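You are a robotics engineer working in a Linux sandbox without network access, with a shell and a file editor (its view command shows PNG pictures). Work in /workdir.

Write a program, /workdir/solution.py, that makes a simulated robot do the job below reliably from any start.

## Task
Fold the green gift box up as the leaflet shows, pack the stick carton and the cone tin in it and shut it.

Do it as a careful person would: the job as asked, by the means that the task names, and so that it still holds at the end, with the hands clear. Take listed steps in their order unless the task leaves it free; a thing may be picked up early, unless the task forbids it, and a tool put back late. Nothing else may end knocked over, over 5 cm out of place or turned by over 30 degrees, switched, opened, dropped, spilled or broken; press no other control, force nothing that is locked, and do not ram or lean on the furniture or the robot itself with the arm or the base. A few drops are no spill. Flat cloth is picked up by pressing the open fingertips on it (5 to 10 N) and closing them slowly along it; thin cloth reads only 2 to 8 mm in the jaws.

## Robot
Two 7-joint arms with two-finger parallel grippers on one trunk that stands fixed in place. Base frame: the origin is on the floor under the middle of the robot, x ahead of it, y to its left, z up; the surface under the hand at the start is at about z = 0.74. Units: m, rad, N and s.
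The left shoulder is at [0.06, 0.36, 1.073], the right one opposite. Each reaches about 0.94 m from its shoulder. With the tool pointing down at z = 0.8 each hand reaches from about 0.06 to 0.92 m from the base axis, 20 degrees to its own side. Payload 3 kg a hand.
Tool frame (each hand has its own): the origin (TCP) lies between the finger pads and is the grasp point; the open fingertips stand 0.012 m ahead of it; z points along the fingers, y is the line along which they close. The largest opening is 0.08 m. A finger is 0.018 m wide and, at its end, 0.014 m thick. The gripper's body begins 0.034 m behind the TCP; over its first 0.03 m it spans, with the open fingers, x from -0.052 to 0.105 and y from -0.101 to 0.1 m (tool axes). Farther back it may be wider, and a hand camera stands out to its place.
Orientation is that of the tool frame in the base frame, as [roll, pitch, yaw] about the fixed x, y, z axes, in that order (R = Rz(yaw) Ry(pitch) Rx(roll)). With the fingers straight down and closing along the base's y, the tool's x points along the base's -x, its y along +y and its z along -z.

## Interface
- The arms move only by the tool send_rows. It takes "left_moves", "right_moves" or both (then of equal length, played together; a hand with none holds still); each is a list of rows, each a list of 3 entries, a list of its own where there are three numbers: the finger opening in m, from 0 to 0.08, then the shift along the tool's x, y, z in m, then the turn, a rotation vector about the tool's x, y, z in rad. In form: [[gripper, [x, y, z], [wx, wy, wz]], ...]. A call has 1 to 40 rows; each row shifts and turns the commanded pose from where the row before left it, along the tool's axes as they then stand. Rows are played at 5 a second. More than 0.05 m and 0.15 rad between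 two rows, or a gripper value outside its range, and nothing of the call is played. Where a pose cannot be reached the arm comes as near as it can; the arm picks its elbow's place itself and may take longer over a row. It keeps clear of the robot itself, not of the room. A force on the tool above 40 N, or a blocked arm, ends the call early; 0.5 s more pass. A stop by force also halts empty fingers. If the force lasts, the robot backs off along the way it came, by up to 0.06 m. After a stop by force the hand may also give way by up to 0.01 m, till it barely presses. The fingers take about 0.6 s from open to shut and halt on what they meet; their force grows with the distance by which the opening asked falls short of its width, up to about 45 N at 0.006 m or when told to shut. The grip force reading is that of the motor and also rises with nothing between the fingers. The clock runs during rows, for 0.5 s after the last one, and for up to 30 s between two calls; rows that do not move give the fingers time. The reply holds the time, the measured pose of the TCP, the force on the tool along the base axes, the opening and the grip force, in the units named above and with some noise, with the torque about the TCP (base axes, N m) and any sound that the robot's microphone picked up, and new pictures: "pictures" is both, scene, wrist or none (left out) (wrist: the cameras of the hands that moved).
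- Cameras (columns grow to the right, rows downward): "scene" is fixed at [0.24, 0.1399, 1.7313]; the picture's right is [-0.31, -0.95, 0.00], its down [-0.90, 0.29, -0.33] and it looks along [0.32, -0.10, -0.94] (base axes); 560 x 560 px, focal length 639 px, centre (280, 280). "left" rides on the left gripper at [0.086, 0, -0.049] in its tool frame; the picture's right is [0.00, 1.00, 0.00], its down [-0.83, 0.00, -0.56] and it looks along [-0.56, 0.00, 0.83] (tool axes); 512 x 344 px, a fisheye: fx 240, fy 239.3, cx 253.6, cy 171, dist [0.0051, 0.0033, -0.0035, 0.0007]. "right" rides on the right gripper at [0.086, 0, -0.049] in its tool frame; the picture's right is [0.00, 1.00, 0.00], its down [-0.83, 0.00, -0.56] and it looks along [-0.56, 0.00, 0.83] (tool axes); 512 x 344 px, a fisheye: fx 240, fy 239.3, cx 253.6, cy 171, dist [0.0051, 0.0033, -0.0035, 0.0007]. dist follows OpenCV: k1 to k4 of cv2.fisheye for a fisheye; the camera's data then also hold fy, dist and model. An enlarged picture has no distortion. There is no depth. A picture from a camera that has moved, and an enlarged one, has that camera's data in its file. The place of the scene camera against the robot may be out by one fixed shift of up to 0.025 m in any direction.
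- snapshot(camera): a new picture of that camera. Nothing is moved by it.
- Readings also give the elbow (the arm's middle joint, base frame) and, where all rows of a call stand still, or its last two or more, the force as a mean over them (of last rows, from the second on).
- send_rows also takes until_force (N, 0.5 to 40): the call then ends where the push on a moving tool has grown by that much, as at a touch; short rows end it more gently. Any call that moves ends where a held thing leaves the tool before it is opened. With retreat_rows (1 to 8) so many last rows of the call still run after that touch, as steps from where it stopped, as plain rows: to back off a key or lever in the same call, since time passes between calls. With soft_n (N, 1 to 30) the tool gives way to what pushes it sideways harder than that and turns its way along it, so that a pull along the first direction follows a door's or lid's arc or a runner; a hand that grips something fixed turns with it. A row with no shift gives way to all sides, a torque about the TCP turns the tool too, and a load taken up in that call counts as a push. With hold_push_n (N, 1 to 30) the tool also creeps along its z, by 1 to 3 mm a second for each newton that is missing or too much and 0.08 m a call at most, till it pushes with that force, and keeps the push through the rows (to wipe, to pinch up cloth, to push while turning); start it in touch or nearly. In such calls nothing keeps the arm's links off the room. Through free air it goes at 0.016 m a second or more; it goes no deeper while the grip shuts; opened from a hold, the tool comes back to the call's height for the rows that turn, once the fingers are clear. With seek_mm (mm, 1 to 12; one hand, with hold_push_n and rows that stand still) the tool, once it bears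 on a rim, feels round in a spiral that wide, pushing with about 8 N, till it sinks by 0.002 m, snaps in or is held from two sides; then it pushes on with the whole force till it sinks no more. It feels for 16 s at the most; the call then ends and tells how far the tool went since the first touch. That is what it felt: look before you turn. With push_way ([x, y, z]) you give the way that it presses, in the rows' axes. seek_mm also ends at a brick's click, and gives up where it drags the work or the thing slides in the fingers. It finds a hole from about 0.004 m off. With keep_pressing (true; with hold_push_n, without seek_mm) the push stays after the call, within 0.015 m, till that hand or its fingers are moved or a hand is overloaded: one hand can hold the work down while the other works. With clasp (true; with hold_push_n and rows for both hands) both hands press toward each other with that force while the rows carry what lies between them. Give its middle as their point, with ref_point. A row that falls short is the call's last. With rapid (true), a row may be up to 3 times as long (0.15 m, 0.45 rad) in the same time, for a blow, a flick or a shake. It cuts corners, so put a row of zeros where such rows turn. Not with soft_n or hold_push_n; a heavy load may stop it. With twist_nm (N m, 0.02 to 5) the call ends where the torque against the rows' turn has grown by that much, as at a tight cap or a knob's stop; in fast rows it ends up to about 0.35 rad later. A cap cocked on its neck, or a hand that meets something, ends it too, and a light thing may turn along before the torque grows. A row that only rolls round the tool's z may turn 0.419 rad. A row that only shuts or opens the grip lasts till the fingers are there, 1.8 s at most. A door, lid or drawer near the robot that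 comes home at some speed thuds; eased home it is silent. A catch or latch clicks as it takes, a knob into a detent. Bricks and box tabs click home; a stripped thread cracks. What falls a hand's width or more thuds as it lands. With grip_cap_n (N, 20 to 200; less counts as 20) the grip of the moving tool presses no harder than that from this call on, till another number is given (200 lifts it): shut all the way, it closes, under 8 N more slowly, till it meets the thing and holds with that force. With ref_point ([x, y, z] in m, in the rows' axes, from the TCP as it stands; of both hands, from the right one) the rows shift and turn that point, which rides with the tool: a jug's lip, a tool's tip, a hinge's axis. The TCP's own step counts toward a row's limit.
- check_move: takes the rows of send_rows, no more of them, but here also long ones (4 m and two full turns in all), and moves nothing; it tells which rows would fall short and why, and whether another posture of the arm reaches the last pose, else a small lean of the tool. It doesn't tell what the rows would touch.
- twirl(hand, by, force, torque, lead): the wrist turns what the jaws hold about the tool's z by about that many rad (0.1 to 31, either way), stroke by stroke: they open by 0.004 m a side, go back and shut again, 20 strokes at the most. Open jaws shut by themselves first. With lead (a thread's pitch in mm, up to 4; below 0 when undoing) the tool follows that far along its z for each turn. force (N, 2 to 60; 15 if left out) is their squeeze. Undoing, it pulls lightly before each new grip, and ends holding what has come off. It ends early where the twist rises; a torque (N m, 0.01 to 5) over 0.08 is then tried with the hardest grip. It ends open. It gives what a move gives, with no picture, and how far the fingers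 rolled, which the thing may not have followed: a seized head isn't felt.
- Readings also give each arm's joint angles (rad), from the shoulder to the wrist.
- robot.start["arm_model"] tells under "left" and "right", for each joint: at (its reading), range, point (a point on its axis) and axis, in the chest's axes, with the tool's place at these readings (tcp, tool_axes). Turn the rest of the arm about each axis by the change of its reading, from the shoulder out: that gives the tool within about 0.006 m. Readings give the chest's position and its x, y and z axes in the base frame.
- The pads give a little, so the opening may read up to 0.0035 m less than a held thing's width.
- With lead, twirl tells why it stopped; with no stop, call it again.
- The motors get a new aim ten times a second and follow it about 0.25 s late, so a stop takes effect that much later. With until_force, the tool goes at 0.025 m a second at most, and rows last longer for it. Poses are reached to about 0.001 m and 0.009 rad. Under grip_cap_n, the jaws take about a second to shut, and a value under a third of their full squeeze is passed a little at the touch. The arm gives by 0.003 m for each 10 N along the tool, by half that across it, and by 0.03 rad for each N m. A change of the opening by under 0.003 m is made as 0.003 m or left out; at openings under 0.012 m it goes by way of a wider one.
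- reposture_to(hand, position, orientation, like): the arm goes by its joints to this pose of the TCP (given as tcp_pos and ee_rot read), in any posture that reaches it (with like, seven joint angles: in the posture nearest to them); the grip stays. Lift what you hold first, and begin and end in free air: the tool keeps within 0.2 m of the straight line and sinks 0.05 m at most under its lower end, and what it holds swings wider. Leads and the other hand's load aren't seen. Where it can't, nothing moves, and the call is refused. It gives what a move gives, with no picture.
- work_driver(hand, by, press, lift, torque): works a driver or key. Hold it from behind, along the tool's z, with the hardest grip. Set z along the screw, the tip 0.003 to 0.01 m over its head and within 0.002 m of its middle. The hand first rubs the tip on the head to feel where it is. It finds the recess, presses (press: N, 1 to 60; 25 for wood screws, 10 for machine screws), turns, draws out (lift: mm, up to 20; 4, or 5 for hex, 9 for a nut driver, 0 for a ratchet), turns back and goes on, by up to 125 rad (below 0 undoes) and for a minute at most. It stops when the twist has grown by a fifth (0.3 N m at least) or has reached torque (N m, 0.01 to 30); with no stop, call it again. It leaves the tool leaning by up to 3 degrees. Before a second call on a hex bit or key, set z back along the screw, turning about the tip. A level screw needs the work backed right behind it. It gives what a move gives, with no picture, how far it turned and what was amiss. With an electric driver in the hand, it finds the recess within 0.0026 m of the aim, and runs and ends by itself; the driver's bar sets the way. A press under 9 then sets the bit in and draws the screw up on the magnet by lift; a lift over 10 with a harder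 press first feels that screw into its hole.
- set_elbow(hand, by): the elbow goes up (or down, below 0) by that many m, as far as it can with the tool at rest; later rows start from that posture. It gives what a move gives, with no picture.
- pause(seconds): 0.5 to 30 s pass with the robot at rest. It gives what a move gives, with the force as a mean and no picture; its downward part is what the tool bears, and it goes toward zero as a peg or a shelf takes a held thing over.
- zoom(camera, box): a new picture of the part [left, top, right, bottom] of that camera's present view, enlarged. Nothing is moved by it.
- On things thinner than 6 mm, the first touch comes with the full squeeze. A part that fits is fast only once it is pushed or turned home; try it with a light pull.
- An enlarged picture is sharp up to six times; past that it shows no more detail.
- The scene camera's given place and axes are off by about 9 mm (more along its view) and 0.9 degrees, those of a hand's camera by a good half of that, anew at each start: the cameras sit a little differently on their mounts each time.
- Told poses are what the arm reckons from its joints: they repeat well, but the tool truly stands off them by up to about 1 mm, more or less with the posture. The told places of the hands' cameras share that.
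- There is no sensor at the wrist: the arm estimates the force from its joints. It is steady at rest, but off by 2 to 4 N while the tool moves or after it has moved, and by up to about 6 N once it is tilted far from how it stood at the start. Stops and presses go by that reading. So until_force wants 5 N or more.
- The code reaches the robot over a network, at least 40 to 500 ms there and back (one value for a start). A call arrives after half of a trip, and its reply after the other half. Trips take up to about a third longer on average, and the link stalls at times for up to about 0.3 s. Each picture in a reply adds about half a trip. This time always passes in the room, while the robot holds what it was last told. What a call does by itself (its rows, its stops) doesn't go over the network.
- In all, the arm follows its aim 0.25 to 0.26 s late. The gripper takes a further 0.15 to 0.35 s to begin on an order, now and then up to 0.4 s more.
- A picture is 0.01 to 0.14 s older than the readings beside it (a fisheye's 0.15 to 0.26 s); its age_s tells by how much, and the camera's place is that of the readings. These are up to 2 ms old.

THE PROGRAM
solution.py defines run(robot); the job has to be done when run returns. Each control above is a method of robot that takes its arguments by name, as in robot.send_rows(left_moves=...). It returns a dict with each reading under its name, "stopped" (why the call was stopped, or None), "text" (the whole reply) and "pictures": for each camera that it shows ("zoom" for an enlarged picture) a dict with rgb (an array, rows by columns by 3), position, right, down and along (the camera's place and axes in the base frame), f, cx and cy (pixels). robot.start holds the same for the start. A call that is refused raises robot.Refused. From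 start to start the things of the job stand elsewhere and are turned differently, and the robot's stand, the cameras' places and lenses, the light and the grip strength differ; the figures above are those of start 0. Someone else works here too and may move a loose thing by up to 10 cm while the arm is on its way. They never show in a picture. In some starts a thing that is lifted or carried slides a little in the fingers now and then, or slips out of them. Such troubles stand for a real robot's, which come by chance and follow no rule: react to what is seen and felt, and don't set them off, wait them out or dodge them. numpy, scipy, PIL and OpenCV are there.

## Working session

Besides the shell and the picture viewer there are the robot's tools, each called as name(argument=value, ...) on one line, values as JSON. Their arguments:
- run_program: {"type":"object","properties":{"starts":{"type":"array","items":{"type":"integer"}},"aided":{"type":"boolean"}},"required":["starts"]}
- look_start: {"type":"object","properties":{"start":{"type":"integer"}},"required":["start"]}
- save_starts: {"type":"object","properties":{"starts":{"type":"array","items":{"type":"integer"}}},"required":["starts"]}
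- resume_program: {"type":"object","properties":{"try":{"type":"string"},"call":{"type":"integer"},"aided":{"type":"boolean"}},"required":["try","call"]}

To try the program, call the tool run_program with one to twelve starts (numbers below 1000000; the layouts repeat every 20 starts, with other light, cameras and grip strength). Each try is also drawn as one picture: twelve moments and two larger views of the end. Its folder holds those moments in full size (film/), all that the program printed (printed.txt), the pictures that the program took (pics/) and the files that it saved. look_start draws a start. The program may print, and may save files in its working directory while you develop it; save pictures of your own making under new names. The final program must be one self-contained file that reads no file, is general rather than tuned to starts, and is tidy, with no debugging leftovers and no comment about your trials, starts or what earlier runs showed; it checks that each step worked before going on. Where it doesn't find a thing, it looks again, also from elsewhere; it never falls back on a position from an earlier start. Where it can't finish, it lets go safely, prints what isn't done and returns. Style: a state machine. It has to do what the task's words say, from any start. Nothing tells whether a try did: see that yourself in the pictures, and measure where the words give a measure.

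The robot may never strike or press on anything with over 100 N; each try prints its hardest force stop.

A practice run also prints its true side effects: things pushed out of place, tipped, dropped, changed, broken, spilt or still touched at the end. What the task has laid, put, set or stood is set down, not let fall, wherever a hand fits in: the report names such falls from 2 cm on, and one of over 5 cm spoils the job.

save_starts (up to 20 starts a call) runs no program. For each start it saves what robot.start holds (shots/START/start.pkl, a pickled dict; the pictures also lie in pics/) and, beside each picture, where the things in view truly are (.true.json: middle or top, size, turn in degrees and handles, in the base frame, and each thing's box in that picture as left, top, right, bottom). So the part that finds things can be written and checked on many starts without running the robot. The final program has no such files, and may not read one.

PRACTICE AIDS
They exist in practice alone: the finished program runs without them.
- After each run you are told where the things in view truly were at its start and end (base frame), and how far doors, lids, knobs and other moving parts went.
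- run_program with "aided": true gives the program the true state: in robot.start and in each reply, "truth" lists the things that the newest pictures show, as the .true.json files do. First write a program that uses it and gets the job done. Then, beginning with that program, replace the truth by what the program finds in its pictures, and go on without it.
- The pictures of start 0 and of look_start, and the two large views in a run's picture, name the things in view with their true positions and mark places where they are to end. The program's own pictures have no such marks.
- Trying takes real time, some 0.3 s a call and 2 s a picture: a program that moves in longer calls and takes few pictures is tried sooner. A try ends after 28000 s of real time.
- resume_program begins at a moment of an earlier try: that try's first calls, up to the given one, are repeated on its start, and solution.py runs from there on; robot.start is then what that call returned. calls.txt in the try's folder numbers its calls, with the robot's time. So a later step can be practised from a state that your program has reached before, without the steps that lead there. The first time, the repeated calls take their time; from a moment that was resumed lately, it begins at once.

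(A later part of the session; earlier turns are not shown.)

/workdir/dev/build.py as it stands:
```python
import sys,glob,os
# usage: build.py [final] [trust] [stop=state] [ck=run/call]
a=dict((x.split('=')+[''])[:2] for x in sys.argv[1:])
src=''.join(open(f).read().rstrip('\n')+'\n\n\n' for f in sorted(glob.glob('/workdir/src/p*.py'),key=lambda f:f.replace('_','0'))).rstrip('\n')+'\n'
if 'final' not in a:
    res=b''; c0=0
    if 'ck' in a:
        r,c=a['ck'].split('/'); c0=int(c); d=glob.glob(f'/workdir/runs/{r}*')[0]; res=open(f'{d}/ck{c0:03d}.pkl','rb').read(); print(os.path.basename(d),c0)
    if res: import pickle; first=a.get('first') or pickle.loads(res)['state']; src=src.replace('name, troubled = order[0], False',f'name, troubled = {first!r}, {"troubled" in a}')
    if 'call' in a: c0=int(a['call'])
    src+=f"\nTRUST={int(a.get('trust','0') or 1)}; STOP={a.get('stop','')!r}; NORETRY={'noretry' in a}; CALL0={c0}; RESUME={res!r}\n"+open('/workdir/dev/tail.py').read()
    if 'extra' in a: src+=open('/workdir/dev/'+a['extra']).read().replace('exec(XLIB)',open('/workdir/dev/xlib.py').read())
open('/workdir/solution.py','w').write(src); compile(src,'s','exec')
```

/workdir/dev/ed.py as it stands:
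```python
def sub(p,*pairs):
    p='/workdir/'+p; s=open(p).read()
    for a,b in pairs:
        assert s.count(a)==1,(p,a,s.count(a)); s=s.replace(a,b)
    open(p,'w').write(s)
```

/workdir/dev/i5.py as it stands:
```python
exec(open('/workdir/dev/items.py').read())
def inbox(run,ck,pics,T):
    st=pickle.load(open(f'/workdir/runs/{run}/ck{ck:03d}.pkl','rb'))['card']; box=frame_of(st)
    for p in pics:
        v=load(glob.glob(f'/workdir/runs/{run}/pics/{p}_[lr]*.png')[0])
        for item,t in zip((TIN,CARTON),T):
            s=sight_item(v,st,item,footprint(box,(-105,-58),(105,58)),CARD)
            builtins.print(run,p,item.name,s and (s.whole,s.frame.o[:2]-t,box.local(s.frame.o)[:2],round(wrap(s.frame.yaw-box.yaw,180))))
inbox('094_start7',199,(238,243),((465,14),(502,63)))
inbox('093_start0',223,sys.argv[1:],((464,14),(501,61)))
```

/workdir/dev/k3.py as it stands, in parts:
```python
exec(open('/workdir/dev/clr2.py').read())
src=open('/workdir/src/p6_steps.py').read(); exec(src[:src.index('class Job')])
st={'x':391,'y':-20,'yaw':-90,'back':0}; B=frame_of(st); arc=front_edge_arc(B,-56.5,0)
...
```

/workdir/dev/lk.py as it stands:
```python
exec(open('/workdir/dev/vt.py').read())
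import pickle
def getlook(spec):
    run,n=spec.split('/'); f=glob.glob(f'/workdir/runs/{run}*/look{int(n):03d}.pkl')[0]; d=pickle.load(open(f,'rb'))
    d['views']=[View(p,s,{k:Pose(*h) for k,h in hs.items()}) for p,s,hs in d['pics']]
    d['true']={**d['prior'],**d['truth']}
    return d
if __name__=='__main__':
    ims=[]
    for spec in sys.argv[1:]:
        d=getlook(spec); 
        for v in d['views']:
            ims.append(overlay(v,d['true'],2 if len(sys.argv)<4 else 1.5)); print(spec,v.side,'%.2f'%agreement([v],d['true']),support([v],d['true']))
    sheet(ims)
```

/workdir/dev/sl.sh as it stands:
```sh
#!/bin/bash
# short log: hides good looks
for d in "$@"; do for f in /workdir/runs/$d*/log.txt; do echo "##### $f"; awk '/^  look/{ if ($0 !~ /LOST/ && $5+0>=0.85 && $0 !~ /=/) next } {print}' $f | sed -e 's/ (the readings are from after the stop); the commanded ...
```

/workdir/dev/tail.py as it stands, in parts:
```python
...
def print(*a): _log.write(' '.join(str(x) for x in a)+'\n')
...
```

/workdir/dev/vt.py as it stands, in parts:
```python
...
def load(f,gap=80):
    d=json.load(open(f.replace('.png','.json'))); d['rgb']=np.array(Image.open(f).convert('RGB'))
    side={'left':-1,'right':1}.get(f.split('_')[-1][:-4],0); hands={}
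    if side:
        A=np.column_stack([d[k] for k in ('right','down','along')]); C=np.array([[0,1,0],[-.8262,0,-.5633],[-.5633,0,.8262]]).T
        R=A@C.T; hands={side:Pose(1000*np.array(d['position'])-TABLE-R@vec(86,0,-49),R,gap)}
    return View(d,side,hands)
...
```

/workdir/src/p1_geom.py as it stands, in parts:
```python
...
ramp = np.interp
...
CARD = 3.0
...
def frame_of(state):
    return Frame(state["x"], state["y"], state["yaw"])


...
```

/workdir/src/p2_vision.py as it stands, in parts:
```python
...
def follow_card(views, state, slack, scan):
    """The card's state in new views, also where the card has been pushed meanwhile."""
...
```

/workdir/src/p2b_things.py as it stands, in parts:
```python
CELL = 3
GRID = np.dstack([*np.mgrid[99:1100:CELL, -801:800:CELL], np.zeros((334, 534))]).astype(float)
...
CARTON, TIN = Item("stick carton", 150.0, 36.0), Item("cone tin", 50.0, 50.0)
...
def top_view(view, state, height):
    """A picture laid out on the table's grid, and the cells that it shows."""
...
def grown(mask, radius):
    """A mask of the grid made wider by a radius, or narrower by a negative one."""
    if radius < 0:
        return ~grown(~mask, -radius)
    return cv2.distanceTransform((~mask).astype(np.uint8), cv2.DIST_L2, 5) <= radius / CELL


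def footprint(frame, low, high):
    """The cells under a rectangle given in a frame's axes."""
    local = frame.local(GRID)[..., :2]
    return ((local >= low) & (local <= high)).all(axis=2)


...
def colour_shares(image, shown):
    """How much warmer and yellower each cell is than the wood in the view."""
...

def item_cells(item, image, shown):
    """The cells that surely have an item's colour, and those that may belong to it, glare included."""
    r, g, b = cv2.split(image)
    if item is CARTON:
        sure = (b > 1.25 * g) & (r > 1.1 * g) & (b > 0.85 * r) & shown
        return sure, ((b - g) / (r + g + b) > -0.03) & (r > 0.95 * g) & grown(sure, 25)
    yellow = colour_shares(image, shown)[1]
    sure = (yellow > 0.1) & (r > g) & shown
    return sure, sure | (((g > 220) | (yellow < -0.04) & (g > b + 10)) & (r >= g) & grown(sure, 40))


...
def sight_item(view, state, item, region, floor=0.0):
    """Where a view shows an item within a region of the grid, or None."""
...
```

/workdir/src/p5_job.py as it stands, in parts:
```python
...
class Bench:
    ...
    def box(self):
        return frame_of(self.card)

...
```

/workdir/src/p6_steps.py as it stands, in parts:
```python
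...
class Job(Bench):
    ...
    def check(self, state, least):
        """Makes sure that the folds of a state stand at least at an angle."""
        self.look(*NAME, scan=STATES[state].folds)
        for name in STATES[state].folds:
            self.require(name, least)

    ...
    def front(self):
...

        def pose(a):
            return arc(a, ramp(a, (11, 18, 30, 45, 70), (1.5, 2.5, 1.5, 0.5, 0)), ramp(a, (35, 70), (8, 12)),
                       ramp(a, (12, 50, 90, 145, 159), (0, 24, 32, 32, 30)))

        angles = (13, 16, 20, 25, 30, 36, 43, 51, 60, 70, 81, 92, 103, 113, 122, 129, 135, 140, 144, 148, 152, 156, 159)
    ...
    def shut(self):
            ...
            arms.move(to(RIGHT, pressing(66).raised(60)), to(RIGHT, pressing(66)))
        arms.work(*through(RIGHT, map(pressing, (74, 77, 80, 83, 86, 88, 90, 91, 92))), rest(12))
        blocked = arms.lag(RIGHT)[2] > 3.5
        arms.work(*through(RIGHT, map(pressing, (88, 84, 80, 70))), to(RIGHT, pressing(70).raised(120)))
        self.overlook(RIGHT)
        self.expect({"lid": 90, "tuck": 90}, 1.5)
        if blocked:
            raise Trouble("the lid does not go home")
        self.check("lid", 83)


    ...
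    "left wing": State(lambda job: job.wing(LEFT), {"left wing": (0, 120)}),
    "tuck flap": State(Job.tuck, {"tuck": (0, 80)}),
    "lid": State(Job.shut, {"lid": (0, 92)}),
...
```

```bash
cd /workdir && cat > dev/i7.py <<'EOF'
exec(open('/workdir/dev/lk.py').read().split("if __name__")[0])
import re
_sup=support
for f in sorted(glob.glob('/workdir/runs/09[348]*/look*.pkl')):
    d0=pickle.load(open(f,'rb'))
    if not d0['scan']: continue
    spec=f.split('/')[-2]+'/'+str(int(f[-7:-4])); d=getlook(spec); out=[]
    if 'tuck' in d['scan']: d['scan']={'tuck':(0,54)}
    for mode in (0,1):
        support=_sup if mode==0 else (lambda v,s,n=None:_sup(v,s))
        try: e=follow_card(d['views'],dict(d['prior']),d['slack'],d['scan'])
        except Trouble: e={}
        out.append(e)
    builtins.print(spec,' '.join(f"{k}: {d['true'].get(k,-1):.0f} / {out[0].get(k,-99):.0f} / {out[1].get(k,-99):.0f};" for k in d['scan']),flush=True)
EOF
export OMP_NUM_THREADS=1; time python3 dev/i7.py
```

```text
093_start0/49 pitch: 16 / 16 / 16;
093_start0/69 front: 16 / 15 / 15;
093_start0/81 front: 16 / 15 / 15;
093_start0/101 front: 91 / 91 / 91;
093_start0/122 back: 85 / 85 / 85;
093_start0/143 right back ear: 72 / 70 / 70; right front ear: 82 / 65 / 65;
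093_start0/161 left back ear: 72 / 72 / 72; left front ear: 83 / 77 / 77;
093_start0/303 right wing: 94 / 95 / 86;
093_start0/317 left wing: 96 / 91 / 91;
093_start0/329 tuck: 42 / 45 / 48;
093_start0/338 lid: 91 / 86 / 91;
093_start0/345 lid: 91 / 85 / 86;
093_start0/355 lid: 91 / 86 / 91;
093_start0/362 lid: 91 / 85 / 85;
093_start0/372 lid: 91 / 86 / 91;
093b_start19/68 pitch: 16 / 16 / 16;
093b_start19/87 front: 92 / 92 / 92;
093b_start19/107 back: 85 / 85 / 85;
093b_start19/128 right back ear: 75 / 74 / 74; right front ear: 85 / 68 / 68;
093b_start19/147 left back ear: 76 / 75 / 75; left front ear: 84 / 82 / 82;
094_start2/77 pitch: 16 / 16 / 16;
094_start2/96 front: 92 / 92 / 92;
094_start2/117 back: 85 / 86 / 86;
094_start2/138 right back ear: 72 / 71 / 71; right front ear: 85 / 77 / 77;
094_start2/156 left back ear: 75 / 74 / 74; left front ear: 84 / 77 / 77;
094_start2/199 right outer: 51 / 87 / 89;
094_start2/219 right outer: 51 / 91 / 91;
094_start2/241 right outer: 51 / 63 / 53;
094_start2/263 right outer: 51 / 52 / 52;
094_start7/59 pitch: 15 / 16 / 16;
094_start7/78 front: 90 / 90 / 90;
094_start7/98 back: 85 / 85 / 85;
094_start7/118 right back ear: 72 / 71 / 71; right front ear: 82 / 69 / 69;
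094_start7/137 left back ear: 74 / 74 / 74; left front ear: 82 / 82 / 82;
098_start1/79 pitch: 17 / 18 / 18;
098_start1/98 front: 90 / 90 / 90;
098_start1/118 back: 85 / 84 / 84;
098_start1/138 right back ear: 74 / 73 / 73; right front ear: 85 / 74 / 74;
098_start1/156 left back ear: 76 / 76 / 76; left front ear: 84 / 82 / 82;
098_start1/241 right wing: 95 / 96 / 88;
098_start1/255 left wing: 97 / 97 / 97;
098_start1/269 tuck: 43 / 44 / 44;
098_start1/279 lid: 91 / 86 / 90;
098_start5/59 pitch: 18 / 19 / 19;
098_start5/79 front: 8 / 7 / 7;
098_start5/91 front: 7 / 7 / 7;
098_start5/112 front: 92 / 92 / 92;
098_start5/132 back: 85 / 85 / 85;
098_start5/152 right back ear: 70 / 69 / 69; right front ear: 85 / 78 / 78;
098_start5/171 left back ear: 76 / 75 / 75; left front ear: 84 / 86 / 86;
098_start5/208 left outer: 90 / 92 / 96;
098_start5/288 right wing: 96 / 92 / 92;
098_start5/302 left wing: 95 / 102 / 119;
098_start5/315 tuck: 43 / 48 / 48;
098_start5/325 lid: 90 / 85 / 86;
real	5m54.757s
user	4m28.486s
sys	0m0.452s
```

```bash
cd /workdir && cat > tmp/e.py <<'EOF'
exec(open('dev/ed.py').read())
sub('src/p6_steps.py',
('{"tuck": (0, 80)}','{"tuck": (0, 54)}'),
('self.check("lid", 83)','self.check("lid", 82)'),
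('''        def pose(a):
            return arc(a, ramp(a, (11, 18, 30, 45, 70), (1.5, 2.5, 1.5, 0.5, 0)), ramp(a, (35, 70), (8, 12)),
                       ramp(a, (12, 50, 90, 145, 159), (0, 24, 32, 32, 30)))
''','''        harder = 0 if flat else min(self.tries["front wall"] - 1, 2)

        def pose(a):
            squeeze = ramp(a, (11, 18, 30, 45, 70), (1.5 + harder, 2.5 + harder, 1.5 + harder, 0.5, 0))
            return arc(a, squeeze, ramp(a, (35, 70), (8, 12)), ramp(a, (12, 50, 90, 145, 159), (0, 24, 32, 32, 30)))
'''))
EOF
python3 tmp/e.py; cat > dev/i8.py <<'EOF'
exec(open('/workdir/dev/items.py').read())
run,ck,p=sys.argv[1:4]
st=pickle.load(open(f'/workdir/runs/{run}/ck{int(ck):03d}.pkl','rb'))['card']; box=frame_of(st)
v=load(glob.glob(f'/workdir/runs/{run}/pics/{p}_[lr]*.png')[0])
image,shown=top_view(v,st,CARD+9); reg=footprint(box,(-105,-58),(105,58)); sure,body=item_cells(TIN,image,shown)
i,j=((box.o-GRID[0,0])[:2]/CELL).astype(int); c=lambda a:cv2.resize(np.ascontiguousarray(a[i-35:i+35,j-50:j+50]).astype(np.uint8),None,fx=5,fy=5,interpolation=0)
m=np.dstack([sure&reg,body&reg&shown,reg&shown])*200
cv2.imwrite('/workdir/tmp/a.png',np.hstack([c(image.clip(0,255)),c(m)])[...,::-1]); builtins.print(sight_item(v,st,TIN,reg,CARD))
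EOF
python3 dev/i8.py 093_start0 223 267
```

```text
None
```

View /workdir/tmp/a.png

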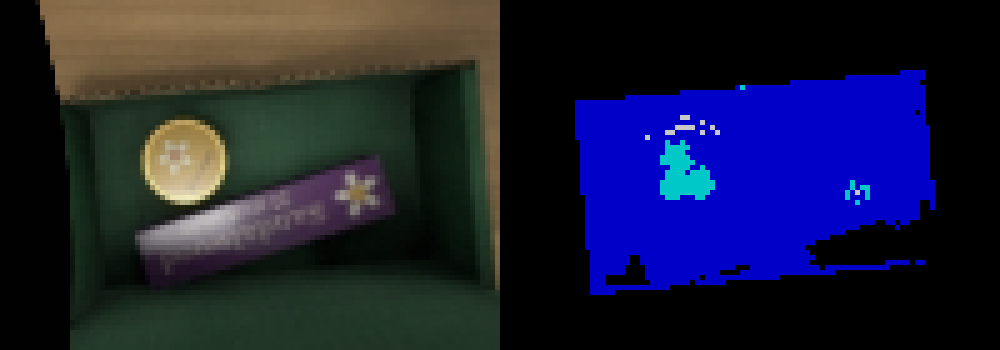

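```bash
cd /workdir && cat > tmp/e.py <<'EOF'
exec(open('dev/ed.py').read())
sub('src/p2b_things.py',
('def item_cells(item, image, shown):','def item_cells(item, image, shown, on_card):'),
('''    yellow = colour_shares(image, shown)[1]
    sure = (yellow > 0.1)''','''    if on_card:
        warm = grown(grown((r > g) & (g > b) & shown, -6), 6)
        return warm & (g > 1.25 * b), warm
    yellow = colour_shares(image, shown)[1]
    sure = (yellow > 0.1)'''),
('item_cells(item, image, shown)\n    body','item_cells(item, image, shown, floor > 0)\n    body'))
EOF
python3 tmp/e.py; sed -i 's/item_cells(TIN,image,shown)/item_cells(TIN,image,shown,True)/' dev/i8.py; grep -n "item_cells" dev/*.py | cut -c1-80; ls runs/098_start1/pics | grep png | awk -F_ '$1>=222 && $1<=232' | tr '\n' ' ';  ls runs/098_start5/pics | grep png | awk -F_ '$1>=268 && $1<=280' | tr '\n' ' '
cat >> dev/i5.py <<'EOF'
inbox('098_start1',224,(227,),((460,17),(503,58)))
inbox('098_start5',271,(274,),((458,17),(499,60)))
EOF
python3 dev/build.py trust;  python3 dev/i5.py 262 267
```

```text
dev/i8.py:5:image,shown=top_view(v,st,CARD+9); reg=footprint(box,(-105,-58),(105
222_right.png 272_right.png 094_start7 238 cone tin (np.True_, array([ 0. , -2.9]), array([ 47.56, -18.71]), -2)
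094_start7 238 stick carton (np.True_, array([-0.14, -2.2 ]), array([-0.99, 19.65]), 13)
094_start7 243 cone tin (np.True_, array([0.75, 2.35]), array([ 42.34, -17.8 ]), 43)
094_start7 243 stick carton (np.True_, array([0.64, 2.54]), array([-5.7 , 20.57]), 13)
093_start0 262 cone tin (np.True_, array([-2.6,  0.9]), array([ 43.03, -22.59]), -5)
093_start0 262 stick carton (np.True_, array([-3.35,  0.53]), array([-0.1 , 17.77]), 13)
093_start0 267 cone tin (np.True_, array([2.5, 2.4]), array([ 42.  , -17.37]), 85)
093_start0 267 stick carton (np.True_, array([1.89, 3.06]), array([-2.14, 23.22]), 12)Traceback (most recent call last):
  File "/workdir/dev/i5.py", line 11, in <module>
    inbox('098_start1',224,(227,),((460,17),(503,58)))
    ~~~~~^^^^^^^^^^^^^^^^^^^^^^^^^^^^^^^^^^^^^^^^^^^^^
  File "/workdir/dev/i5.py", line 5, in inbox
    v=load(glob.glob(f'/workdir/runs/{run}/pics/{p}_[lr]*.png')[0])
           ~~~~~~~~~~~~~~~~~~~~~~~~~~~~~~~~~~~~~~~~~~~~~~~~~~~~^^^
IndexError: list index out of range
```

```bash
cd /workdir && sed -i 's/(227,)/(222,)/; s/(274,)/(272,)/' dev/i5.py && python3 dev/i5.py | tail -4
```

```text
098_start1 222 cone tin None
098_start1 222 stick carton None
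098_start5 272 cone tin None
098_start5 272 stick carton None
```

run_program(starts=[3,8,13,17], aided=true)

```text
start 3: the program ran to its end; ended at 733 s after 296 calls; force stops 2, the hardest at 43 N; side effects: stick carton was let fall 3 cm into its place; picture: runs/099_start3/film.png
truly, at the start (base frame, m): green gift box middle [0.414, 0.024, 0.741], turned -93.0 degrees; stick carton middle [0.451, 0.382, 0.749], turned -108.0 degrees; green gift box inside top [0.418, 0.023, 0.743], turned -93.0 degrees; cone tin middle [0.603, -0.231, 0.749], turned 101.0 degrees; green gift box right lid wing middle [0.581, -0.104, 0.741], turned to 0.0 degrees (shut 90.0, open 0.0); green gift box right back ear middle [0.493, -0.11, 0.741], turned to 0.0 degrees (shut 90.0, open 0.0); green gift box right outer wall middle [0.407, -0.115, 0.741], turned to 0.0 degrees (shut 90.0, open 0.0); green gift box right wall top middle [0.405, -0.149, 0.741], turned to 0.0 degrees (shut 90.0, open 0.0); green gift box lid middle [0.586, 0.015, 0.741], turned to -0.0 degrees (shut 90.0, open 0.0); green gift box back wall middle [0.501, 0.019, 0.741], turned to -0.0 degrees (shut 90.0, open 0.0); green gift box right inner wall middle [0.404, -0.182, 0.741], turned to 0.0 degrees (shut 90.0, open 0.0); green gift box tuck flap middle [0.668, 0.011, 0.741], turned to -0.0 degrees (shut 90.0, open 0.0); green gift box left lid wing middle [0.593, 0.134, 0.741], turned to 0.0 degrees (shut 90.0, open 0.0); green gift box left back ear middle [0.506, 0.149, 0.741], turned to 0.0 degrees (shut 90.0, open 0.0); leaflet middle [0.818, -0.014, 0.873], turned -94.0 degrees; green gift box left inner wall middle [0.424, 0.23, 0.741], turned to 0.0 degrees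 (shut 90.0, open 0.0)
truly, at the end (base frame, m): green gift box middle [0.453, -0.033, 0.741], turned -99.0 degrees; stick carton middle [0.487, -0.03, 0.752], turned -100.0 degrees; green gift box inside top [0.457, -0.033, 0.743], turned -99.0 degrees; cone tin middle [0.424, -0.066, 0.752], turned 49.0 degrees; green gift box right lid wing middle [0.446, -0.127, 0.84], turned to 96.0 degrees (shut 90.0, open 0.0); green gift box tuck flap middle [0.428, -0.028, 0.894], turned to 67.1 degrees (shut 90.0, open 0.0); green gift box right wall top middle [0.436, -0.136, 0.803], turned to 87.2 degrees (shut 90.0, open 0.0); green gift box left lid wing middle [0.477, 0.06, 0.84], turned to 95.6 degrees (shut 90.0, open 0.0); green gift box right outer wall middle [0.436, -0.14, 0.772], turned to 89.6 degrees (shut 90.0, open 0.0); green gift box right inner wall middle [0.437, -0.133, 0.773], turned to 92.1 degrees (shut 90.0, open 0.0); green gift box left wall top middle [0.47, 0.071, 0.803], turned to 86.2 degrees (shut 90.0, open 0.0); green gift box lid middle [0.481, -0.037, 0.85], turned to 28.8 degrees (shut 90.0, open 0.0); green gift box left inner wall middle [0.47, 0.068, 0.773], turned to 93.1 degrees (shut 90.0, open 0.0); green gift box left outer wall middle [0.471, 0.075, 0.772], turned to 89.6 degrees (shut 90.0, open 0.0); green gift box front wall middle [0.398, -0.023, 0.772], turned to 90.6 degrees (shut 90.0, open 0.0); green gift box back wall middle [0.509, -0.042, 0.772], turned to 91.1 degrees (shut 90.0, open 0.0)
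truly, parts that move: green gift box right lid wing turns from 90 (shut) to 0 (open) degrees: 0 at the start, 0 to 163.7 on the way, 96 at the end; green gift box right back ear turns from 90 (shut) to 0 (open) degrees: 0 at the start, -20 to 89.7 on the way, 89.5 at the end; green gift box right outer wall turns from 90 (shut) to 0 (open) degrees: 0 at the start, 0 to 90.2 on the way, 89.6 at the end; green gift box right wall top turns from 90 (shut) to 0 (open) degrees: 0 at the start, 0 to 99.2 on the way, 87.2 at the end; green gift box lid turns from 90 (shut) to 0 (open) degrees: -0 at the start, -0.9 to 53.5 on the way, 28.8 at the end; green gift box back wall turns from 90 (shut) to 0 (open) degrees: -0 at the start, -0 to 144.8 on the way, 91.1 at the end; green gift box right inner wall turns from 90 (shut) to 0 (open) degrees: 0 at the start, 0 to 106.6 on the way, 92.1 at the end; green gift box tuck flap turns from 90 (shut) to 0 (open) degrees: -0 at the start, -0.5 to 145.9 on the way, 67.1 at the end

start 8: the program ran to its end; ended at 606 s after 257 calls; force stops 0; side effects: stick carton was let fall 3 cm into its place; picture: runs/099_start8/film.png
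truly, at the start (base frame, m): green gift box middle [0.482, 0.05, 0.741], turned -115.0 degrees; stick carton middle [0.523, 0.372, 0.749], turned 153.0 degrees; green gift box inside top [0.485, 0.049, 0.743], turned -115.0 degrees; cone tin middle [0.552, -0.26, 0.749], turned 114.0 degrees; green gift box left inner wall middle [0.567, 0.238, 0.741], turned to 0.0 degrees (shut 90.0, open 0.0); green gift box left front ear middle [0.458, 0.204, 0.741], turned to -0.0 degrees (shut 90.0, open 0.0); green gift box left wall top middle [0.554, 0.207, 0.741], turned to 0.0 degrees (shut 90.0, open 0.0); green gift box left outer wall middle [0.54, 0.177, 0.741], turned to -0.0 degrees (shut 90.0, open 0.0); green gift box right lid wing middle [0.59, -0.13, 0.741], turned to 0.0 degrees (shut 90.0, open 0.0); green gift box right back ear middle [0.506, -0.104, 0.741], turned to 0.0 degrees (shut 90.0, open 0.0); green gift box left back ear middle [0.614, 0.133, 0.741], turned to 0.0 degrees (shut 90.0, open 0.0); green gift box front wall middle [0.403, 0.086, 0.741], turned to 0.0 degrees (shut 90.0, open 0.0); green gift box right wall top middle [0.41, -0.107, 0.741], turned to 0.0 degrees (shut 90.0, open 0.0); green gift box right inner wall middle [0.396, -0.137, 0.741], turned to 0.0 degrees (shut 90.0, open 0.0); green gift box right outer wall middle [0.424, -0.076, 0.741], turned to 0.0 degrees (shut 90.0, open 0.0); green gift box lid middle [0.639, -0.021, 0.741], turned to -0.0 degrees (shut 90.0, open 0.0)
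truly, at the end (base frame, m): green gift box left wall top middle [0.464, 0.163, 0.803], turned to 88.5 degrees (shut 90.0, open 0.0); green gift box right wall top middle [0.479, -0.047, 0.803], turned to 89.1 degrees (shut 90.0, open 0.0); green gift box left outer wall middle [0.464, 0.166, 0.772], turned to 89.5 degrees (shut 90.0, open 0.0); green gift box right outer wall middle [0.48, -0.05, 0.772], turned to 89.5 degrees (shut 90.0, open 0.0); green gift box left lid wing middle [0.465, 0.152, 0.778], turned to 96.0 degrees (shut 90.0, open 0.0); green gift box left inner wall middle [0.464, 0.159, 0.773], turned to 90.9 degrees (shut 90.0, open 0.0); green gift box right lid wing middle [0.479, -0.037, 0.778], turned to 95.0 degrees (shut 90.0, open 0.0); green gift box right inner wall middle [0.479, -0.043, 0.773], turned to 90.2 degrees (shut 90.0, open 0.0); green gift box lid middle [0.472, 0.058, 0.801], turned to 90.7 degrees (shut 90.0, open 0.0); green gift box front wall middle [0.415, 0.054, 0.772], turned to 89.2 degrees (shut 90.0, open 0.0)
truly, parts that move: green gift box left inner wall turns from 90 (shut) to 0 (open) degrees: 0 at the start, 0 to 109 on the way, 90.9 at the end; green gift box left front ear turns from 90 (shut) to 0 (open) degrees: -0 at the start, -59.9 to 89.9 on the way, 89.5 at the end; green gift box left wall top turns from 90 (shut) to 0 (open) degrees: 0 at the start, -0.5 to 98.6 on the way, 88.5 at the end; green gift box left outer wall turns from 90 (shut) to 0 (open) degrees: -0 at the start, -0 to 90.4 on the way, 89.5 at the end; green gift box right lid wing turns from 90 (shut) to 0 (open) degrees: 0 at the start, 0 to 161.6 on the way, 95 at the end; green gift box right back ear turns from 90 (shut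) to 0 (open) degrees: 0 at the start, -20.2 to 89.7 on the way, 89.5 at the end; green gift box left back ear turns from 90 (shut) to 0 (open) degrees: 0 at the start, -20.2 to 89.9 on the way, 89.5 at the end; green gift box front wall turns from 90 (shut) to 0 (open) degrees: 0 at the start, -0.2 to 155.2 on the way, 89.2 at the end

start 13: the program ran to its end; ended at 699 s after 314 calls; force stops 4, the hardest at 52 N; side effects: none; picture: runs/099_start13/film.png
truly, at the start (base frame, m): green gift box middle [0.492, -0.102, 0.741], turned 146.0 degrees; stick carton middle [0.449, 0.282, 0.749], turned -154.0 degrees; green gift box inside top [0.49, -0.106, 0.743], turned 146.0 degrees; cone tin middle [0.638, -0.348, 0.749], turned -173.0 degrees; green gift box left lid wing middle [0.493, -0.313, 0.741], turned to 0.0 degrees (shut 90.0, open 0.0); green gift box lid middle [0.395, -0.245, 0.741], turned to -0.0 degrees (shut 90.0, open 0.0); green gift box tuck flap middle [0.348, -0.312, 0.741], turned to -0.0 degrees (shut 90.0, open 0.0); green gift box left back ear middle [0.551, -0.246, 0.741], turned to 0.0 degrees (shut 90.0, open 0.0); green gift box back wall middle [0.443, -0.174, 0.741], turned to -0.0 degrees (shut 90.0, open 0.0); green gift box front wall middle [0.541, -0.031, 0.741], turned to 0.0 degrees (shut 90.0, open 0.0); green gift box right lid wing middle [0.296, -0.177, 0.741], turned to -0.0 degrees (shut 90.0, open 0.0); green gift box left outer wall middle [0.607, -0.181, 0.741], turned to -0.0 degrees (shut 90.0, open 0.0); green gift box left front ear middle [0.648, -0.105, 0.741], turned to -0.0 degrees (shut 90.0, open 0.0); green gift box left wall top middle [0.635, -0.2, 0.741], turned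 to 0.0 degrees (shut 90.0, open 0.0); green gift box right back ear middle [0.336, -0.099, 0.741], turned to -0.0 degrees (shut 90.0, open 0.0); green gift box right front ear middle [0.433, 0.042, 0.741], turned to -0.0 degrees (shut 90.0, open 0.0)
truly, at the end (base frame, m): green gift box middle [0.367, 0.053, 0.741], turned -73.0 degrees; stick carton middle [0.401, 0.068, 0.752], turned 107.0 degrees; green gift box inside top [0.371, 0.054, 0.743], turned -73.0 degrees; cone tin middle [0.373, 0.012, 0.752], turned 169.0 degrees; green gift box right lid wing middle [0.412, -0.032, 0.848], turned to 95.1 degrees (shut 90.0, open 0.0); green gift box left lid wing middle [0.356, 0.15, 0.848], turned to 94.7 degrees (shut 90.0, open 0.0); green gift box right wall top middle [0.397, -0.047, 0.803], turned to 88.7 degrees (shut 90.0, open 0.0); green gift box right outer wall middle [0.398, -0.051, 0.772], turned to 89.5 degrees (shut 90.0, open 0.0); green gift box right inner wall middle [0.396, -0.044, 0.773], turned to 90.6 degrees (shut 90.0, open 0.0); green gift box left wall top middle [0.336, 0.154, 0.803], turned to 88.4 degrees (shut 90.0, open 0.0); green gift box tuck flap middle [0.363, 0.052, 0.916], turned to 50.8 degrees (shut 90.0, open 0.0); green gift box left outer wall middle [0.335, 0.157, 0.772], turned to 89.5 degrees (shut 90.0, open 0.0); green gift box left inner wall middle [0.337, 0.15, 0.773], turned to 91.0 degrees (shut 90.0, open 0.0); green gift box lid middle [0.405, 0.065, 0.855], turned to 19.2 degrees (shut 90.0, open 0.0); green gift box front wall middle [0.313, 0.037, 0.772], turned to 90.9 degrees (shut 90.0, open 0.0); green gift box back wall middle [0.421, 0.07, 0.772], turned to 89.4 degrees (shut 90.0, open 0.0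)
truly, parts that move: green gift box left lid wing turns from 90 (shut) to 0 (open) degrees: 0 at the start, 0 to 161.1 on the way, 94.7 at the end; green gift box lid turns from 90 (shut) to 0 (open) degrees: -0 at the start, -0.7 to 42.8 on the way, 19.2 at the end; green gift box tuck flap turns from 90 (shut) to 0 (open) degrees: -0 at the start, -0.5 to 112.3 on the way, 50.8 at the end; green gift box left back ear turns from 90 (shut) to 0 (open) degrees: 0 at the start, -20.2 to 90 on the way, 89.5 at the end; green gift box back wall turns from 90 (shut) to 0 (open) degrees: -0 at the start, -0 to 144.8 on the way, 89.4 at the end; green gift box front wall turns from 90 (shut) to 0 (open) degrees: 0 at the start, -0.1 to 151.6 on the way, 90.9 at the end; green gift box right lid wing turns from 90 (shut) to 0 (open) degrees: -0 at the start, -0 to 161.7 on the way, 95.1 at the end; green gift box left outer wall turns from 90 (shut) to 0 (open) degrees: -0 at the start, -0 to 90.4 on the way, 89.5 at the end

start 17: the program ran to its end; ended at 677 s after 304 calls; force stops 2, the hardest at 45 N; side effects: stick carton was let fall 3 cm into its place; picture: runs/099_start17/film.png
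truly, at the start (base frame, m): green gift box middle [0.418, 0.087, 0.741], turned -81.0 degrees; stick carton middle [0.469, 0.408, 0.749], turned 10.0 degrees; green gift box inside top [0.422, 0.087, 0.743], turned -81.0 degrees; cone tin middle [0.505, -0.207, 0.749], turned -129.0 degrees; green gift box right inner wall middle [0.45, -0.117, 0.741], turned to 0.0 degrees (shut 90.0, open 0.0); green gift box right back ear middle [0.523, -0.028, 0.741], turned to 0.0 degrees (shut 90.0, open 0.0); green gift box right wall top middle [0.445, -0.084, 0.741], turned to 0.0 degrees (shut 90.0, open 0.0); green gift box left lid wing middle [0.571, 0.232, 0.741], turned to 0.0 degrees (shut 90.0, open 0.0); green gift box left back ear middle [0.483, 0.228, 0.741], turned to 0.0 degrees (shut 90.0, open 0.0); green gift box right lid wing middle [0.608, -0.005, 0.741], turned to 0.0 degrees (shut 90.0, open 0.0); green gift box right outer wall middle [0.44, -0.051, 0.741], turned to 0.0 degrees (shut 90.0, open 0.0); green gift box left inner wall middle [0.386, 0.29, 0.741], turned to 0.0 degrees (shut 90.0, open 0.0); green gift box left wall top middle [0.392, 0.258, 0.741], turned to 0.0 degrees (shut 90.0, open 0.0); green gift box left outer wall middle [0.397, 0.224, 0.741], turned to -0.0 degrees (shut 90.0, open 0.0); green gift box right front ear middle [0.354, -0.055, 0.741], turned to -0.0 degrees (shut 90.0, open 0.0); green gift box lid middle [0.589, 0.113, 0.741], turned to -0.0 degrees (shut 90.0, open 0.0)
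truly, at the end (base frame, m): green gift box middle [0.289, 0.057, 0.798], turned -89.0 degrees; green gift box right outer wall middle [0.322, -0.052, 0.798], turned to 89.6 degrees (shut 90.0, open 0.0); green gift box right lid wing middle [0.39, -0.037, 0.788], turned to 95.2 degrees (shut 90.0, open 0.0); green gift box left outer wall middle [0.319, 0.165, 0.798], turned to 89.6 degrees (shut 90.0, open 0.0); green gift box left lid wing middle [0.388, 0.153, 0.788], turned to 95.2 degrees (shut 90.0, open 0.0); green gift box front wall middle [0.32, 0.057, 0.854], turned to 91.2 degrees (shut 90.0, open 0.0); green gift box tuck flap middle [0.448, 0.059, 0.821], turned to 58.9 degrees (shut 90.0, open 0.0); green gift box lid middle [0.399, 0.058, 0.768], turned to 28.3 degrees (shut 90.0, open 0.0)
truly, parts that move: green gift box right inner wall turns from 90 (shut) to 0 (open) degrees: 0 at the start, 0 to 105.8 on the way, 91.8 at the end; green gift box right back ear turns from 90 (shut) to 0 (open) degrees: 0 at the start, -18.9 to 90 on the way, 89.5 at the end; green gift box right wall top turns from 90 (shut) to 0 (open) degrees: 0 at the start, 0 to 99.1 on the way, 87.6 at the end; green gift box left lid wing turns from 90 (shut) to 0 (open) degrees: 0 at the start, 0 to 161.7 on the way, 95.2 at the end; green gift box left back ear turns from 90 (shut) to 0 (open) degrees: 0 at the start, -18.9 to 89.8 on the way, 89.5 at the end; green gift box right lid wing turns from 90 (shut) to 0 (open) degrees: 0 at the start, 0 to 163.3 on the way, 95.2 at the end; green gift box right outer wall turns from 90 (shut) to 0 (open) degrees: 0 at the start, 0 to 90.4 on the way, 89.6 at the end; green gift box left inner wall turns from 90 (shut)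 to 0 (open) degrees: 0 at the start, 0 to 108.1 on the way, 91.8 at the end
```

```bash
cd /workdir && W=190 dev/sl.sh 099 | grep -v "^  look.*ag 0.[89].*\(rfe\|lfe\)=[0-9/]*$" | awk '/^== /{printf "%s | ", $0; next} {print}' | cut -c1-330
```

```text
##### /workdir/runs/099_start13/log.txt
== survey #0 0s | == align #12 21s |   desk [ 345. -684.  843.  -84.] card [ 490.7 -101.7  145.8] {'stick carton': (array([446., 282.]), 26), 'cone tin': (array([ 638., -345.]), 27)} [ 3.  -0.9  2.1  0.1 -0.3  0.  -0.  -1.1 -0.
  NOTE #16 33s stopped in row 3 (left hand): the force on the tool changed by as much as was asked; the commanded pose now lies on the row's line, as far along as the tool got
  at align:1322 > clear_room:1310 > park:1223 > pick:1182 > move:748
  #19 true {'x': 492.0, 'y': -102.4, 'yaw': 145.4} {'stick carton': [470.0, 360.0, 9.0], 'cone tin': [638.0, -348.0, 9.0]}
align: a hand met something
== align #25 44s |   NOTE #45 83s stopped in row 23 (right hand):  at 40 N
== align #50 97s | == align #62 126s | == crease #72 144s |   look #89 172s ag 0.93 at [417.7 -29.2 267.4] err [0.3 0. ] 0.4 pitch=18/18
== front wall #89 172s |   look #108 227s ag 0.97 at [414.8 -29.6 267.2] err [-0.3 -2.6] 0.1 front=91/91
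== back wall #109 232s |   look #129 286s ag 0.91 at [413.5 -29.1 266.2] err [-0.9 -0.2] 0.2 back=nan/85
== right ears #129 286s |   look #149 336s ag 0.95 at [479.8  60.1 -89.6] err [-0.8 -0.2] 0.4 rfe=84/75 rbe=70/69
== left ears #149 336s | == left side #167 379s |   NOTE #180 418s heard: click, click
== right side #188 432s |   NOTE #201 469s heard: click, click
== tin #209 482s | == carton #224 506s | == inspection #235 530s |   packed cone tin [ 44.4 -20.7] 44 true (array([ 44.1, -19.9,  12. ]), 52)
  packed stick carton [ 2.9 20.2] 11 true (array([ 3.1, 21.1, 12. ]), 11)
== right wing #239 538s |   look #252 568s ag 0.98 at [475.3  59.1 -88.3] err [-0.4 -0.7] 0.1 rw=96/96
== left wing #252 568s |   look #266 602s ag 0.98 at [474.   59.5 -88.4] err [-0.6 -0.9] -0.0 lw=95/85
== tuck flap #266 602s |   look #278 641s ag 0.91 at [474.1  61.6 -88.2] err [-0.6 -0.3] -0.0 tuck=nan/51 lw=95/88
== lid #278 641s |   NOTE #281 654s stopped in row 35 (right hand): the held thing left the tool; the commanded pose is now the measured one
  NOTE #282 657s stopped in row 12 (right hand):  at 52 N
  NOTE #283 660s stopped in row 12 (right hand):  at 44 N
  NOTE #284 662s stopped in row 10 (right hand):  at 41 N
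  at shut:1738 > move:748
  #287 true {'lid': 42.8, 'tuck': 112.3, 'back': 57.3, 'front': 91.2, 'lw': 94.8, 'rw': 95.1, 'lt': 88.4, 'rt': 88.7, 'li': 90.9, 'ri': 90.6, 'lo': 89.5, 'ro': 89.5, 'pitch': 31.5, 'x': 372.
lid: a hand met something
  look #293 672s ag 0.96 at [366.5  53.1 -73.3] err [ 0.2 -0.4] -0.2 lid=19/20
== lid #295 680s |   NOTE #296 681s left hand out of reach, approached as far as the arm can: row 1 (row 1: the arm would meet the robot's body; short by 0.005 m and 0.017 rad)
  NOTE #297 682s left hand out of reach, approached as far as the arm can: row 1 (row 1: joint 4 at its end (1 is at the shoulder); short by 0.022 m and 0.052 rad)
  at shut:1724 > draw_near:1264 > hold_front:1071 > move:738
  #300 true {'lw': 94.7, 'lt': 88.4, 'rw': 95.1, 'lo': 89.5, 'li': 91.0, 'rt': 88.7, 'tuck': 50.8, 'ro': 89.5, 'ri': 90.6, 'lid': 19.2, 'back': 89.4, 'front': 90.9, 'x': 366.8, 'y': 53.4, 'y
lid: a pose was out of reach
  look #306 690s ag 0.90 at [366.2  54.1 -72.7] err [-0.8 -0.4] 0.4 lid=19/21
== lid #308 693s |   NOTE #309 694s left hand out of reach, approached as far as the arm can: row 1 (row 1: the arm would meet the robot's body; short by 0.005 m and 0.017 rad)
  NOTE #310 695s left hand out of reach, approached as far as the arm can: row 1 (row 1: joint 2, 4 at its end (1 is at the shoulder); short by 0.022 m and 0.052 rad)
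  at shut:1724 > draw_near:1264 > hold_front:1071 > move:738
  #313 true {'lw': 94.7, 'lt': 88.4, 'rw': 95.1, 'lo': 89.5, 'li': 91.0, 'rt': 88.7, 'tuck': 50.8, 'ro': 89.5, 'ri': 90.6, 'lid': 19.2, 'back': 89.4, 'front': 90.9, 'x': 366.8, 'y': 53.4, 'y
lid: a pose was out of reach
Not done: lid
END
##### /workdir/runs/099_start17/log.txt
== survey #0 0s | == align #12 21s |   desk [ 246.  -537.   714.   112.5] card [418.  86. -81.] {'stick carton': (array([468., 405.]), 10), 'cone tin': (array([ 504., -206.]), 0)} [ 5.2 -4.8 -5.1 -0.3  0.   0.   0.3 -0.9 -0.1] 
== align #41 82s | == align #50 98s | == crease #59 115s |   look #77 145s ag 0.96 at [383.1  -9.1 -92.6] err [0.4 0.3] 0.0 pitch=16/17
== front wall #77 145s |   look #96 199s ag 0.97 at [381.7  -9.7 -92.7] err [-0.2 -1.1] 0.1 front=91/92
== back wall #97 204s |   look #116 254s ag 0.89 at [378.7 -10.5 -93.6] err [ 0.5 -0.2] 0.1 back=nan/85
== right ears #116 254s |   look #137 307s ag 0.92 at [474.2  60.  -89.6] err [ 0.4 -0.1] 0.1 rfe=83/71 rbe=72/71
== left ears #137 307s | == left side #155 350s |   NOTE #168 389s heard: click, click
== right side #176 402s |   NOTE #189 439s heard: click, click
== tin #197 451s | == carton #208 471s | == inspection #219 494s |   packed cone tin [ 42.7 -17.6] -46 true (array([ 42.8, -17.4,  12. ]), -84)
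  packed stick carton [ 1.1 21.9] 11 true (array([ 2.2, 22. , 12. ]), 10)
== right wing #227 508s |   look #240 538s ag 0.95 at [469.7  59.8 -88.8] err [1.2 0.3] 0.4 rw=96/93
== left wing #240 538s |   look #244 546s ag 0.97 at [470.4  57.7 -88.5] err [3.3 0.7] 0.6 rw=96/92
  look #254 571s ag 0.97 at [468.7  59.7 -88.6] err [ 0.6 -0.3] 0.4 lw=95/96
== tuck flap #254 571s |   look #266 610s ag 0.96 at [468.9  59.6 -88.2] err [ 0.4 -0.1] 0.2 tuck=nan/45
== lid #266 610s |   NOTE #269 623s stopped in row 37 (right hand): the held thing left the tool; the commanded pose is now the measured one
  NOTE #272 631s stopped in row 6 (right hand):  at 45 N
  NOTE #273 636s stopped in row 19 (right hand):  at 42 N
  at shut:1751
  #280 true {'lt': 87.5, 'lw': 95.2, 'rw': 95.2, 'rt': 87.6, 'lo': 89.6, 'li': 91.8, 'ro': 89.6, 'ri': 91.8, 'tuck': 58.9, 'front': 91.2, 'lid': 28.3, 'pitch': 90.1, 'x': 232.9, 'y': 56.0, '
lid: the lid does not go home
  look #284 649s LOST [0.0, 0.25] pitch=90/0 back=0/0 lid=28/0 tuck=59/0 lfe=nan/0 lbe=nan/0 rfe=nan/0 rbe=nan/0
== lid #285 653s |   NOTE #286 656s left hand out of reach, approached as far as the arm can: row 2 (row 2: joint 2, 4 at its end (1 is at the shoulder); short by 0.005 m and 0.0 rad)
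  NOTE #287 657s left hand out of reach, approached as far as the arm can: row 1 (row 1: joint 2, 4 at its end (1 is at the shoulder); short by 0.022 m and 0.035 rad)
  at shut:1724 > draw_near:1264 > hold_front:1071 > move:738
  #290 true {'lo': 89.6, 'li': 91.8, 'lt': 87.5, 'lw': 95.2, 'rt': 87.6, 'ro': 89.6, 'ri': 91.8, 'front': 91.2, 'rw': 95.2, 'tuck': 58.9, 'lid': 28.3, 'pitch': 90.1, 'x': 232.9, 'y': 56.0, '
lid: a pose was out of reach
  look #296 664s LOST [0.46, 0.24] pitch=90/0 lid=28/0 lfe=nan/0 lbe=nan/0 lt=nan/0 li=nan/0 rfe=nan/0 rbe=nan/0 rt=nan/0 ri=nan/0
== lid #298 671s |   NOTE #299 673s left hand out of reach, approached as far as the arm can: row 2 (row 2: joint 2, 4 at its end (1 is at the shoulder); short by 0.006 m and 0.017 rad)
  NOTE #300 674s left hand out of reach, approached as far as the arm can: row 1 (row 1: joint 2, 4 at its end (1 is at the shoulder); short by 0.022 m and 0.035 rad)
  at shut:1724 > draw_near:1264 > hold_front:1071 > move:738
  #303 true {'lo': 89.6, 'lw': 95.2, 'ro': 89.6, 'rw': 95.2, 'front': 91.2, 'tuck': 58.9, 'lid': 28.3, 'pitch': 90.0, 'x': 233.0, 'y': 56.0, 'yaw': -89.2} {}
lid: a pose was out of reach
Not done: lid
END
##### /workdir/runs/099_start3/log.txt
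== survey #0 0s | == align #12 23s |   desk [ 249.  -636.   726.   -25.5] card [414.7  24.  -92.8] {'stick carton': (array([450., 380.]), 72), 'cone tin': (array([ 603., -230.]), -15)} [ 2.6 -0.2  6.7  0.2  0.7 -0.4  0.6  0.3 -
== crease #32 72s |   look #49 104s ag 0.94 at [389.  -11.1 -91.7] err [0.2 1.1] 0.2 pitch=18/18
== front wall #49 104s |   look #55 113s ag 0.98 at [387.4 -11.  -91.6] err [-0. -0.] 0.3 back=14/17
  NOTE #57 117s stopped in row 7 (left hand):  at 40 N
  look #69 165s ag 0.93 at [387.8 -11.9 -91.8] err [ 0.5 -0.4] -0.2 front=91/91
== back wall #70 170s |   look #89 225s ag 0.88 at [384.7 -11.1 -92.9] err [-0.6  0.3] 0.0 back=nan/85
== right ears #89 225s |   look #110 281s ag 0.91 at [480.1  60.3 -89.9] err [-0.3  0.1] 0.1 rfe=84/83 rbe=73/72
== left ears #110 281s |   look #128 329s ag 0.93 at [481.2  60.1 -89.9] err [-0.5  0.2] 0.1 lfe=82/94 lbe=75/75
== left side #128 329s |   NOTE #142 374s heard: click, click
== right side #149 386s |   NOTE #162 427s heard: click, click
== tin #171 442s | == carton #182 464s | == inspection #193 488s |   packed cone tin [ 42.5 -19.9] -46 true (array([ 41.5, -19.8,  12. ]), -34)
  packed stick carton [-0.7 20.9] 11 true (array([-1. , 20.8, 12. ]), 11)
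== right wing #197 496s |   look #210 529s ag 0.95 at [481.7  60.5 -89. ] err [-0.4  0.7] -0.1 rw=97/99
== left wing #210 529s |   look #224 566s ag 0.96 at [481.9  60.2 -89.2] err [-0.5  0.3] -0.0 lw=94/85
  at wing:1696 > check:1259 > require:996
  #227 true {'lw': 94.3, 'rw': 96.8, 'lt': 87.8, 'rt': 89.1, 'lo': 89.5, 'ro': 89.5, 'li': 91.5, 'ri': 90.2, 'rfe': 89.5, 'front': 89.5, 'x': 481.6, 'y': 59.7, 'yaw': -89.2} {'stick carton':
left wing: the left wing stands at 85 degrees
  look #231 574s ag 0.96 at [481.9  60.2 -89.3] err [-0.6  0.3] -0.0 lw=94/83
== left wing #232 577s |   look #236 585s ag 0.96 at [482.4  58.1 -88.8] err [1.5 0.6] 0.2 lw=94/84
  look #245 609s ag 0.96 at [482.3  60.  -89.3] err [-0.6  0.7] -0.1 lw=96/86
== tuck flap #245 609s |   look #257 651s ag 0.88 at [482.   60.2 -89.4] err [-0.2  0.4] -0.2 tuck=44/51 lw=96/89
== lid #257 651s |   NOTE #260 666s stopped in row 37 (right hand): the held thing left the tool; the commanded pose is now the measured one
  NOTE #261 670s stopped in row 14 (right hand):  at 43 N
  at shut:1751
  #269 true {'lw': 95.6, 'rw': 96.1, 'lt': 86.4, 'rt': 87.3, 'lo': 89.6, 'li': 92.9, 'ro': 89.5, 'ri': 92.0, 'lid': 25.1, 'tuck': 67.1, 'back': 89.3, 'front': 91.0, 'x': 375.4, 'y': 54.8, 'y
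lid: the lid does not go home
  look #273 690s ag 0.72 at [376.4  54.6 -94.2] err [0.1 1. ] 0.3 lid=25/89 tuck=67/90 lw=96/89 rw=96/100
== lid #275 697s |   at shut:1724 > draw_near:1264 > hold_front:1073 > pinch:1066
  #280 true {'lo': 89.6, 'lt': 86.3, 'front': 90.7, 'lw': 95.5, 'tuck': 67.1, 'rw': 96.0, 'lid': 28.6, 'back': 90.4, 'rt': 87.3, 'ro': 89.6, 'ri': 92.0, 'li': 93.0, 'x': 416.0, 'y': 12.2, 'y
lid: the fingers missed the card
  look #287 713s LOST [0.16, 0.51] lid=29/0 tuck=67/0 lfe=nan/0 lbe=nan/0 lw=96/0 rfe=nan/0 rbe=nan/0 rw=96/0
== lid #290 722s |   at shut:1724 > draw_near:1264 > hold_front:1073 > pinch:1066
  #295 true {'li': 93.1, 'lo': 89.6, 'lt': 86.2, 'front': 90.6, 'lw': 95.6, 'tuck': 67.1, 'rw': 96.0, 'lid': 28.8, 'back': 91.1, 'rt': 87.2, 'ro': 89.6, 'ri': 92.1, 'x': 453.4, 'y': -32.6, '
lid: the fingers missed the card
Not done: lid
END
##### /workdir/runs/099_start8/log.txt
== survey #0 0s | == align #12 20s |   desk [ 348.  -585.   828.    -7.5] card [ 481.5   49.8 -114.2] {'stick carton': (array([519., 370.]), -27), 'cone tin': (array([ 554., -255.]), -90)} [-2.  -6.3 -4.4 -0.4  0.4 -0.7 -1.1 -0
== crease #42 83s |   look #59 111s ag 0.92 at [422.  -29.  -93.1] err [-0.9  1.5] 0.3 pitch=18/18
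== front wall #59 111s |   look #78 165s ag 0.98 at [419.4 -30.3 -92.6] err [-0.6 -1.1] 0.8 front=93/94
== back wall #79 170s |   look #99 221s ag 0.94 at [415.9 -31.7 -93.9] err [ 0.7 -0.1] 0.4 back=nan/85
== right ears #99 221s |   look #119 272s ag 0.94 at [481.9  59.6 -89.6] err [0.7 0.9] 0.4 rfe=83/82 rbe=70/69
== left ears #119 272s |   look #138 321s ag 0.94 at [480.3  59.8 -89.1] err [0.2 0.3] 0.4 lfe=82/74 lbe=73/72
== left side #138 321s |   NOTE #151 360s heard: click, click
== right side #159 373s |   NOTE #172 409s heard: click, click
== tin #180 423s | == carton #191 442s | == inspection #202 465s |   packed cone tin [ 45.3 -21.8] 42 true (array([ 43. , -20.6,  12. ]), -21)
  packed stick carton [ 2.5 19.7] 11 true (array([ 0.9, 21.5, 12. ]), 11)
== right wing #206 473s |   look #219 503s ag 0.96 at [476.4  57.9 -86.7] err [0.1 0.4] 0.6 rw=95/92
== left wing #219 503s |   look #223 512s ag 0.97 at [476.8  55.1 -86.3] err [2.8 1.3] 0.7 rw=95/92
  look #233 536s ag 0.97 at [475.7  56.9 -86.3] err [ 0.1 -0. ] 0.3 lw=96/95
== tuck flap #233 536s |   look #246 576s ag 0.94 at [475.6  57.8 -85.9] err [ 0.2 -0.4] 0.4 tuck=nan/44
== lid #246 576s |   NOTE #249 588s stopped in row 30 (right hand): the held thing left the tool; the commanded pose is now the measured one
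  NOTE #250 590s stopped in row 5 (right hand): the held thing left the tool; the commanded pose is now the measured one
  look #257 606s ag 0.98 at [471.7  57.8 -85.5] err [ 0.2 -0.3] 0.3 lid=91/86
END
```

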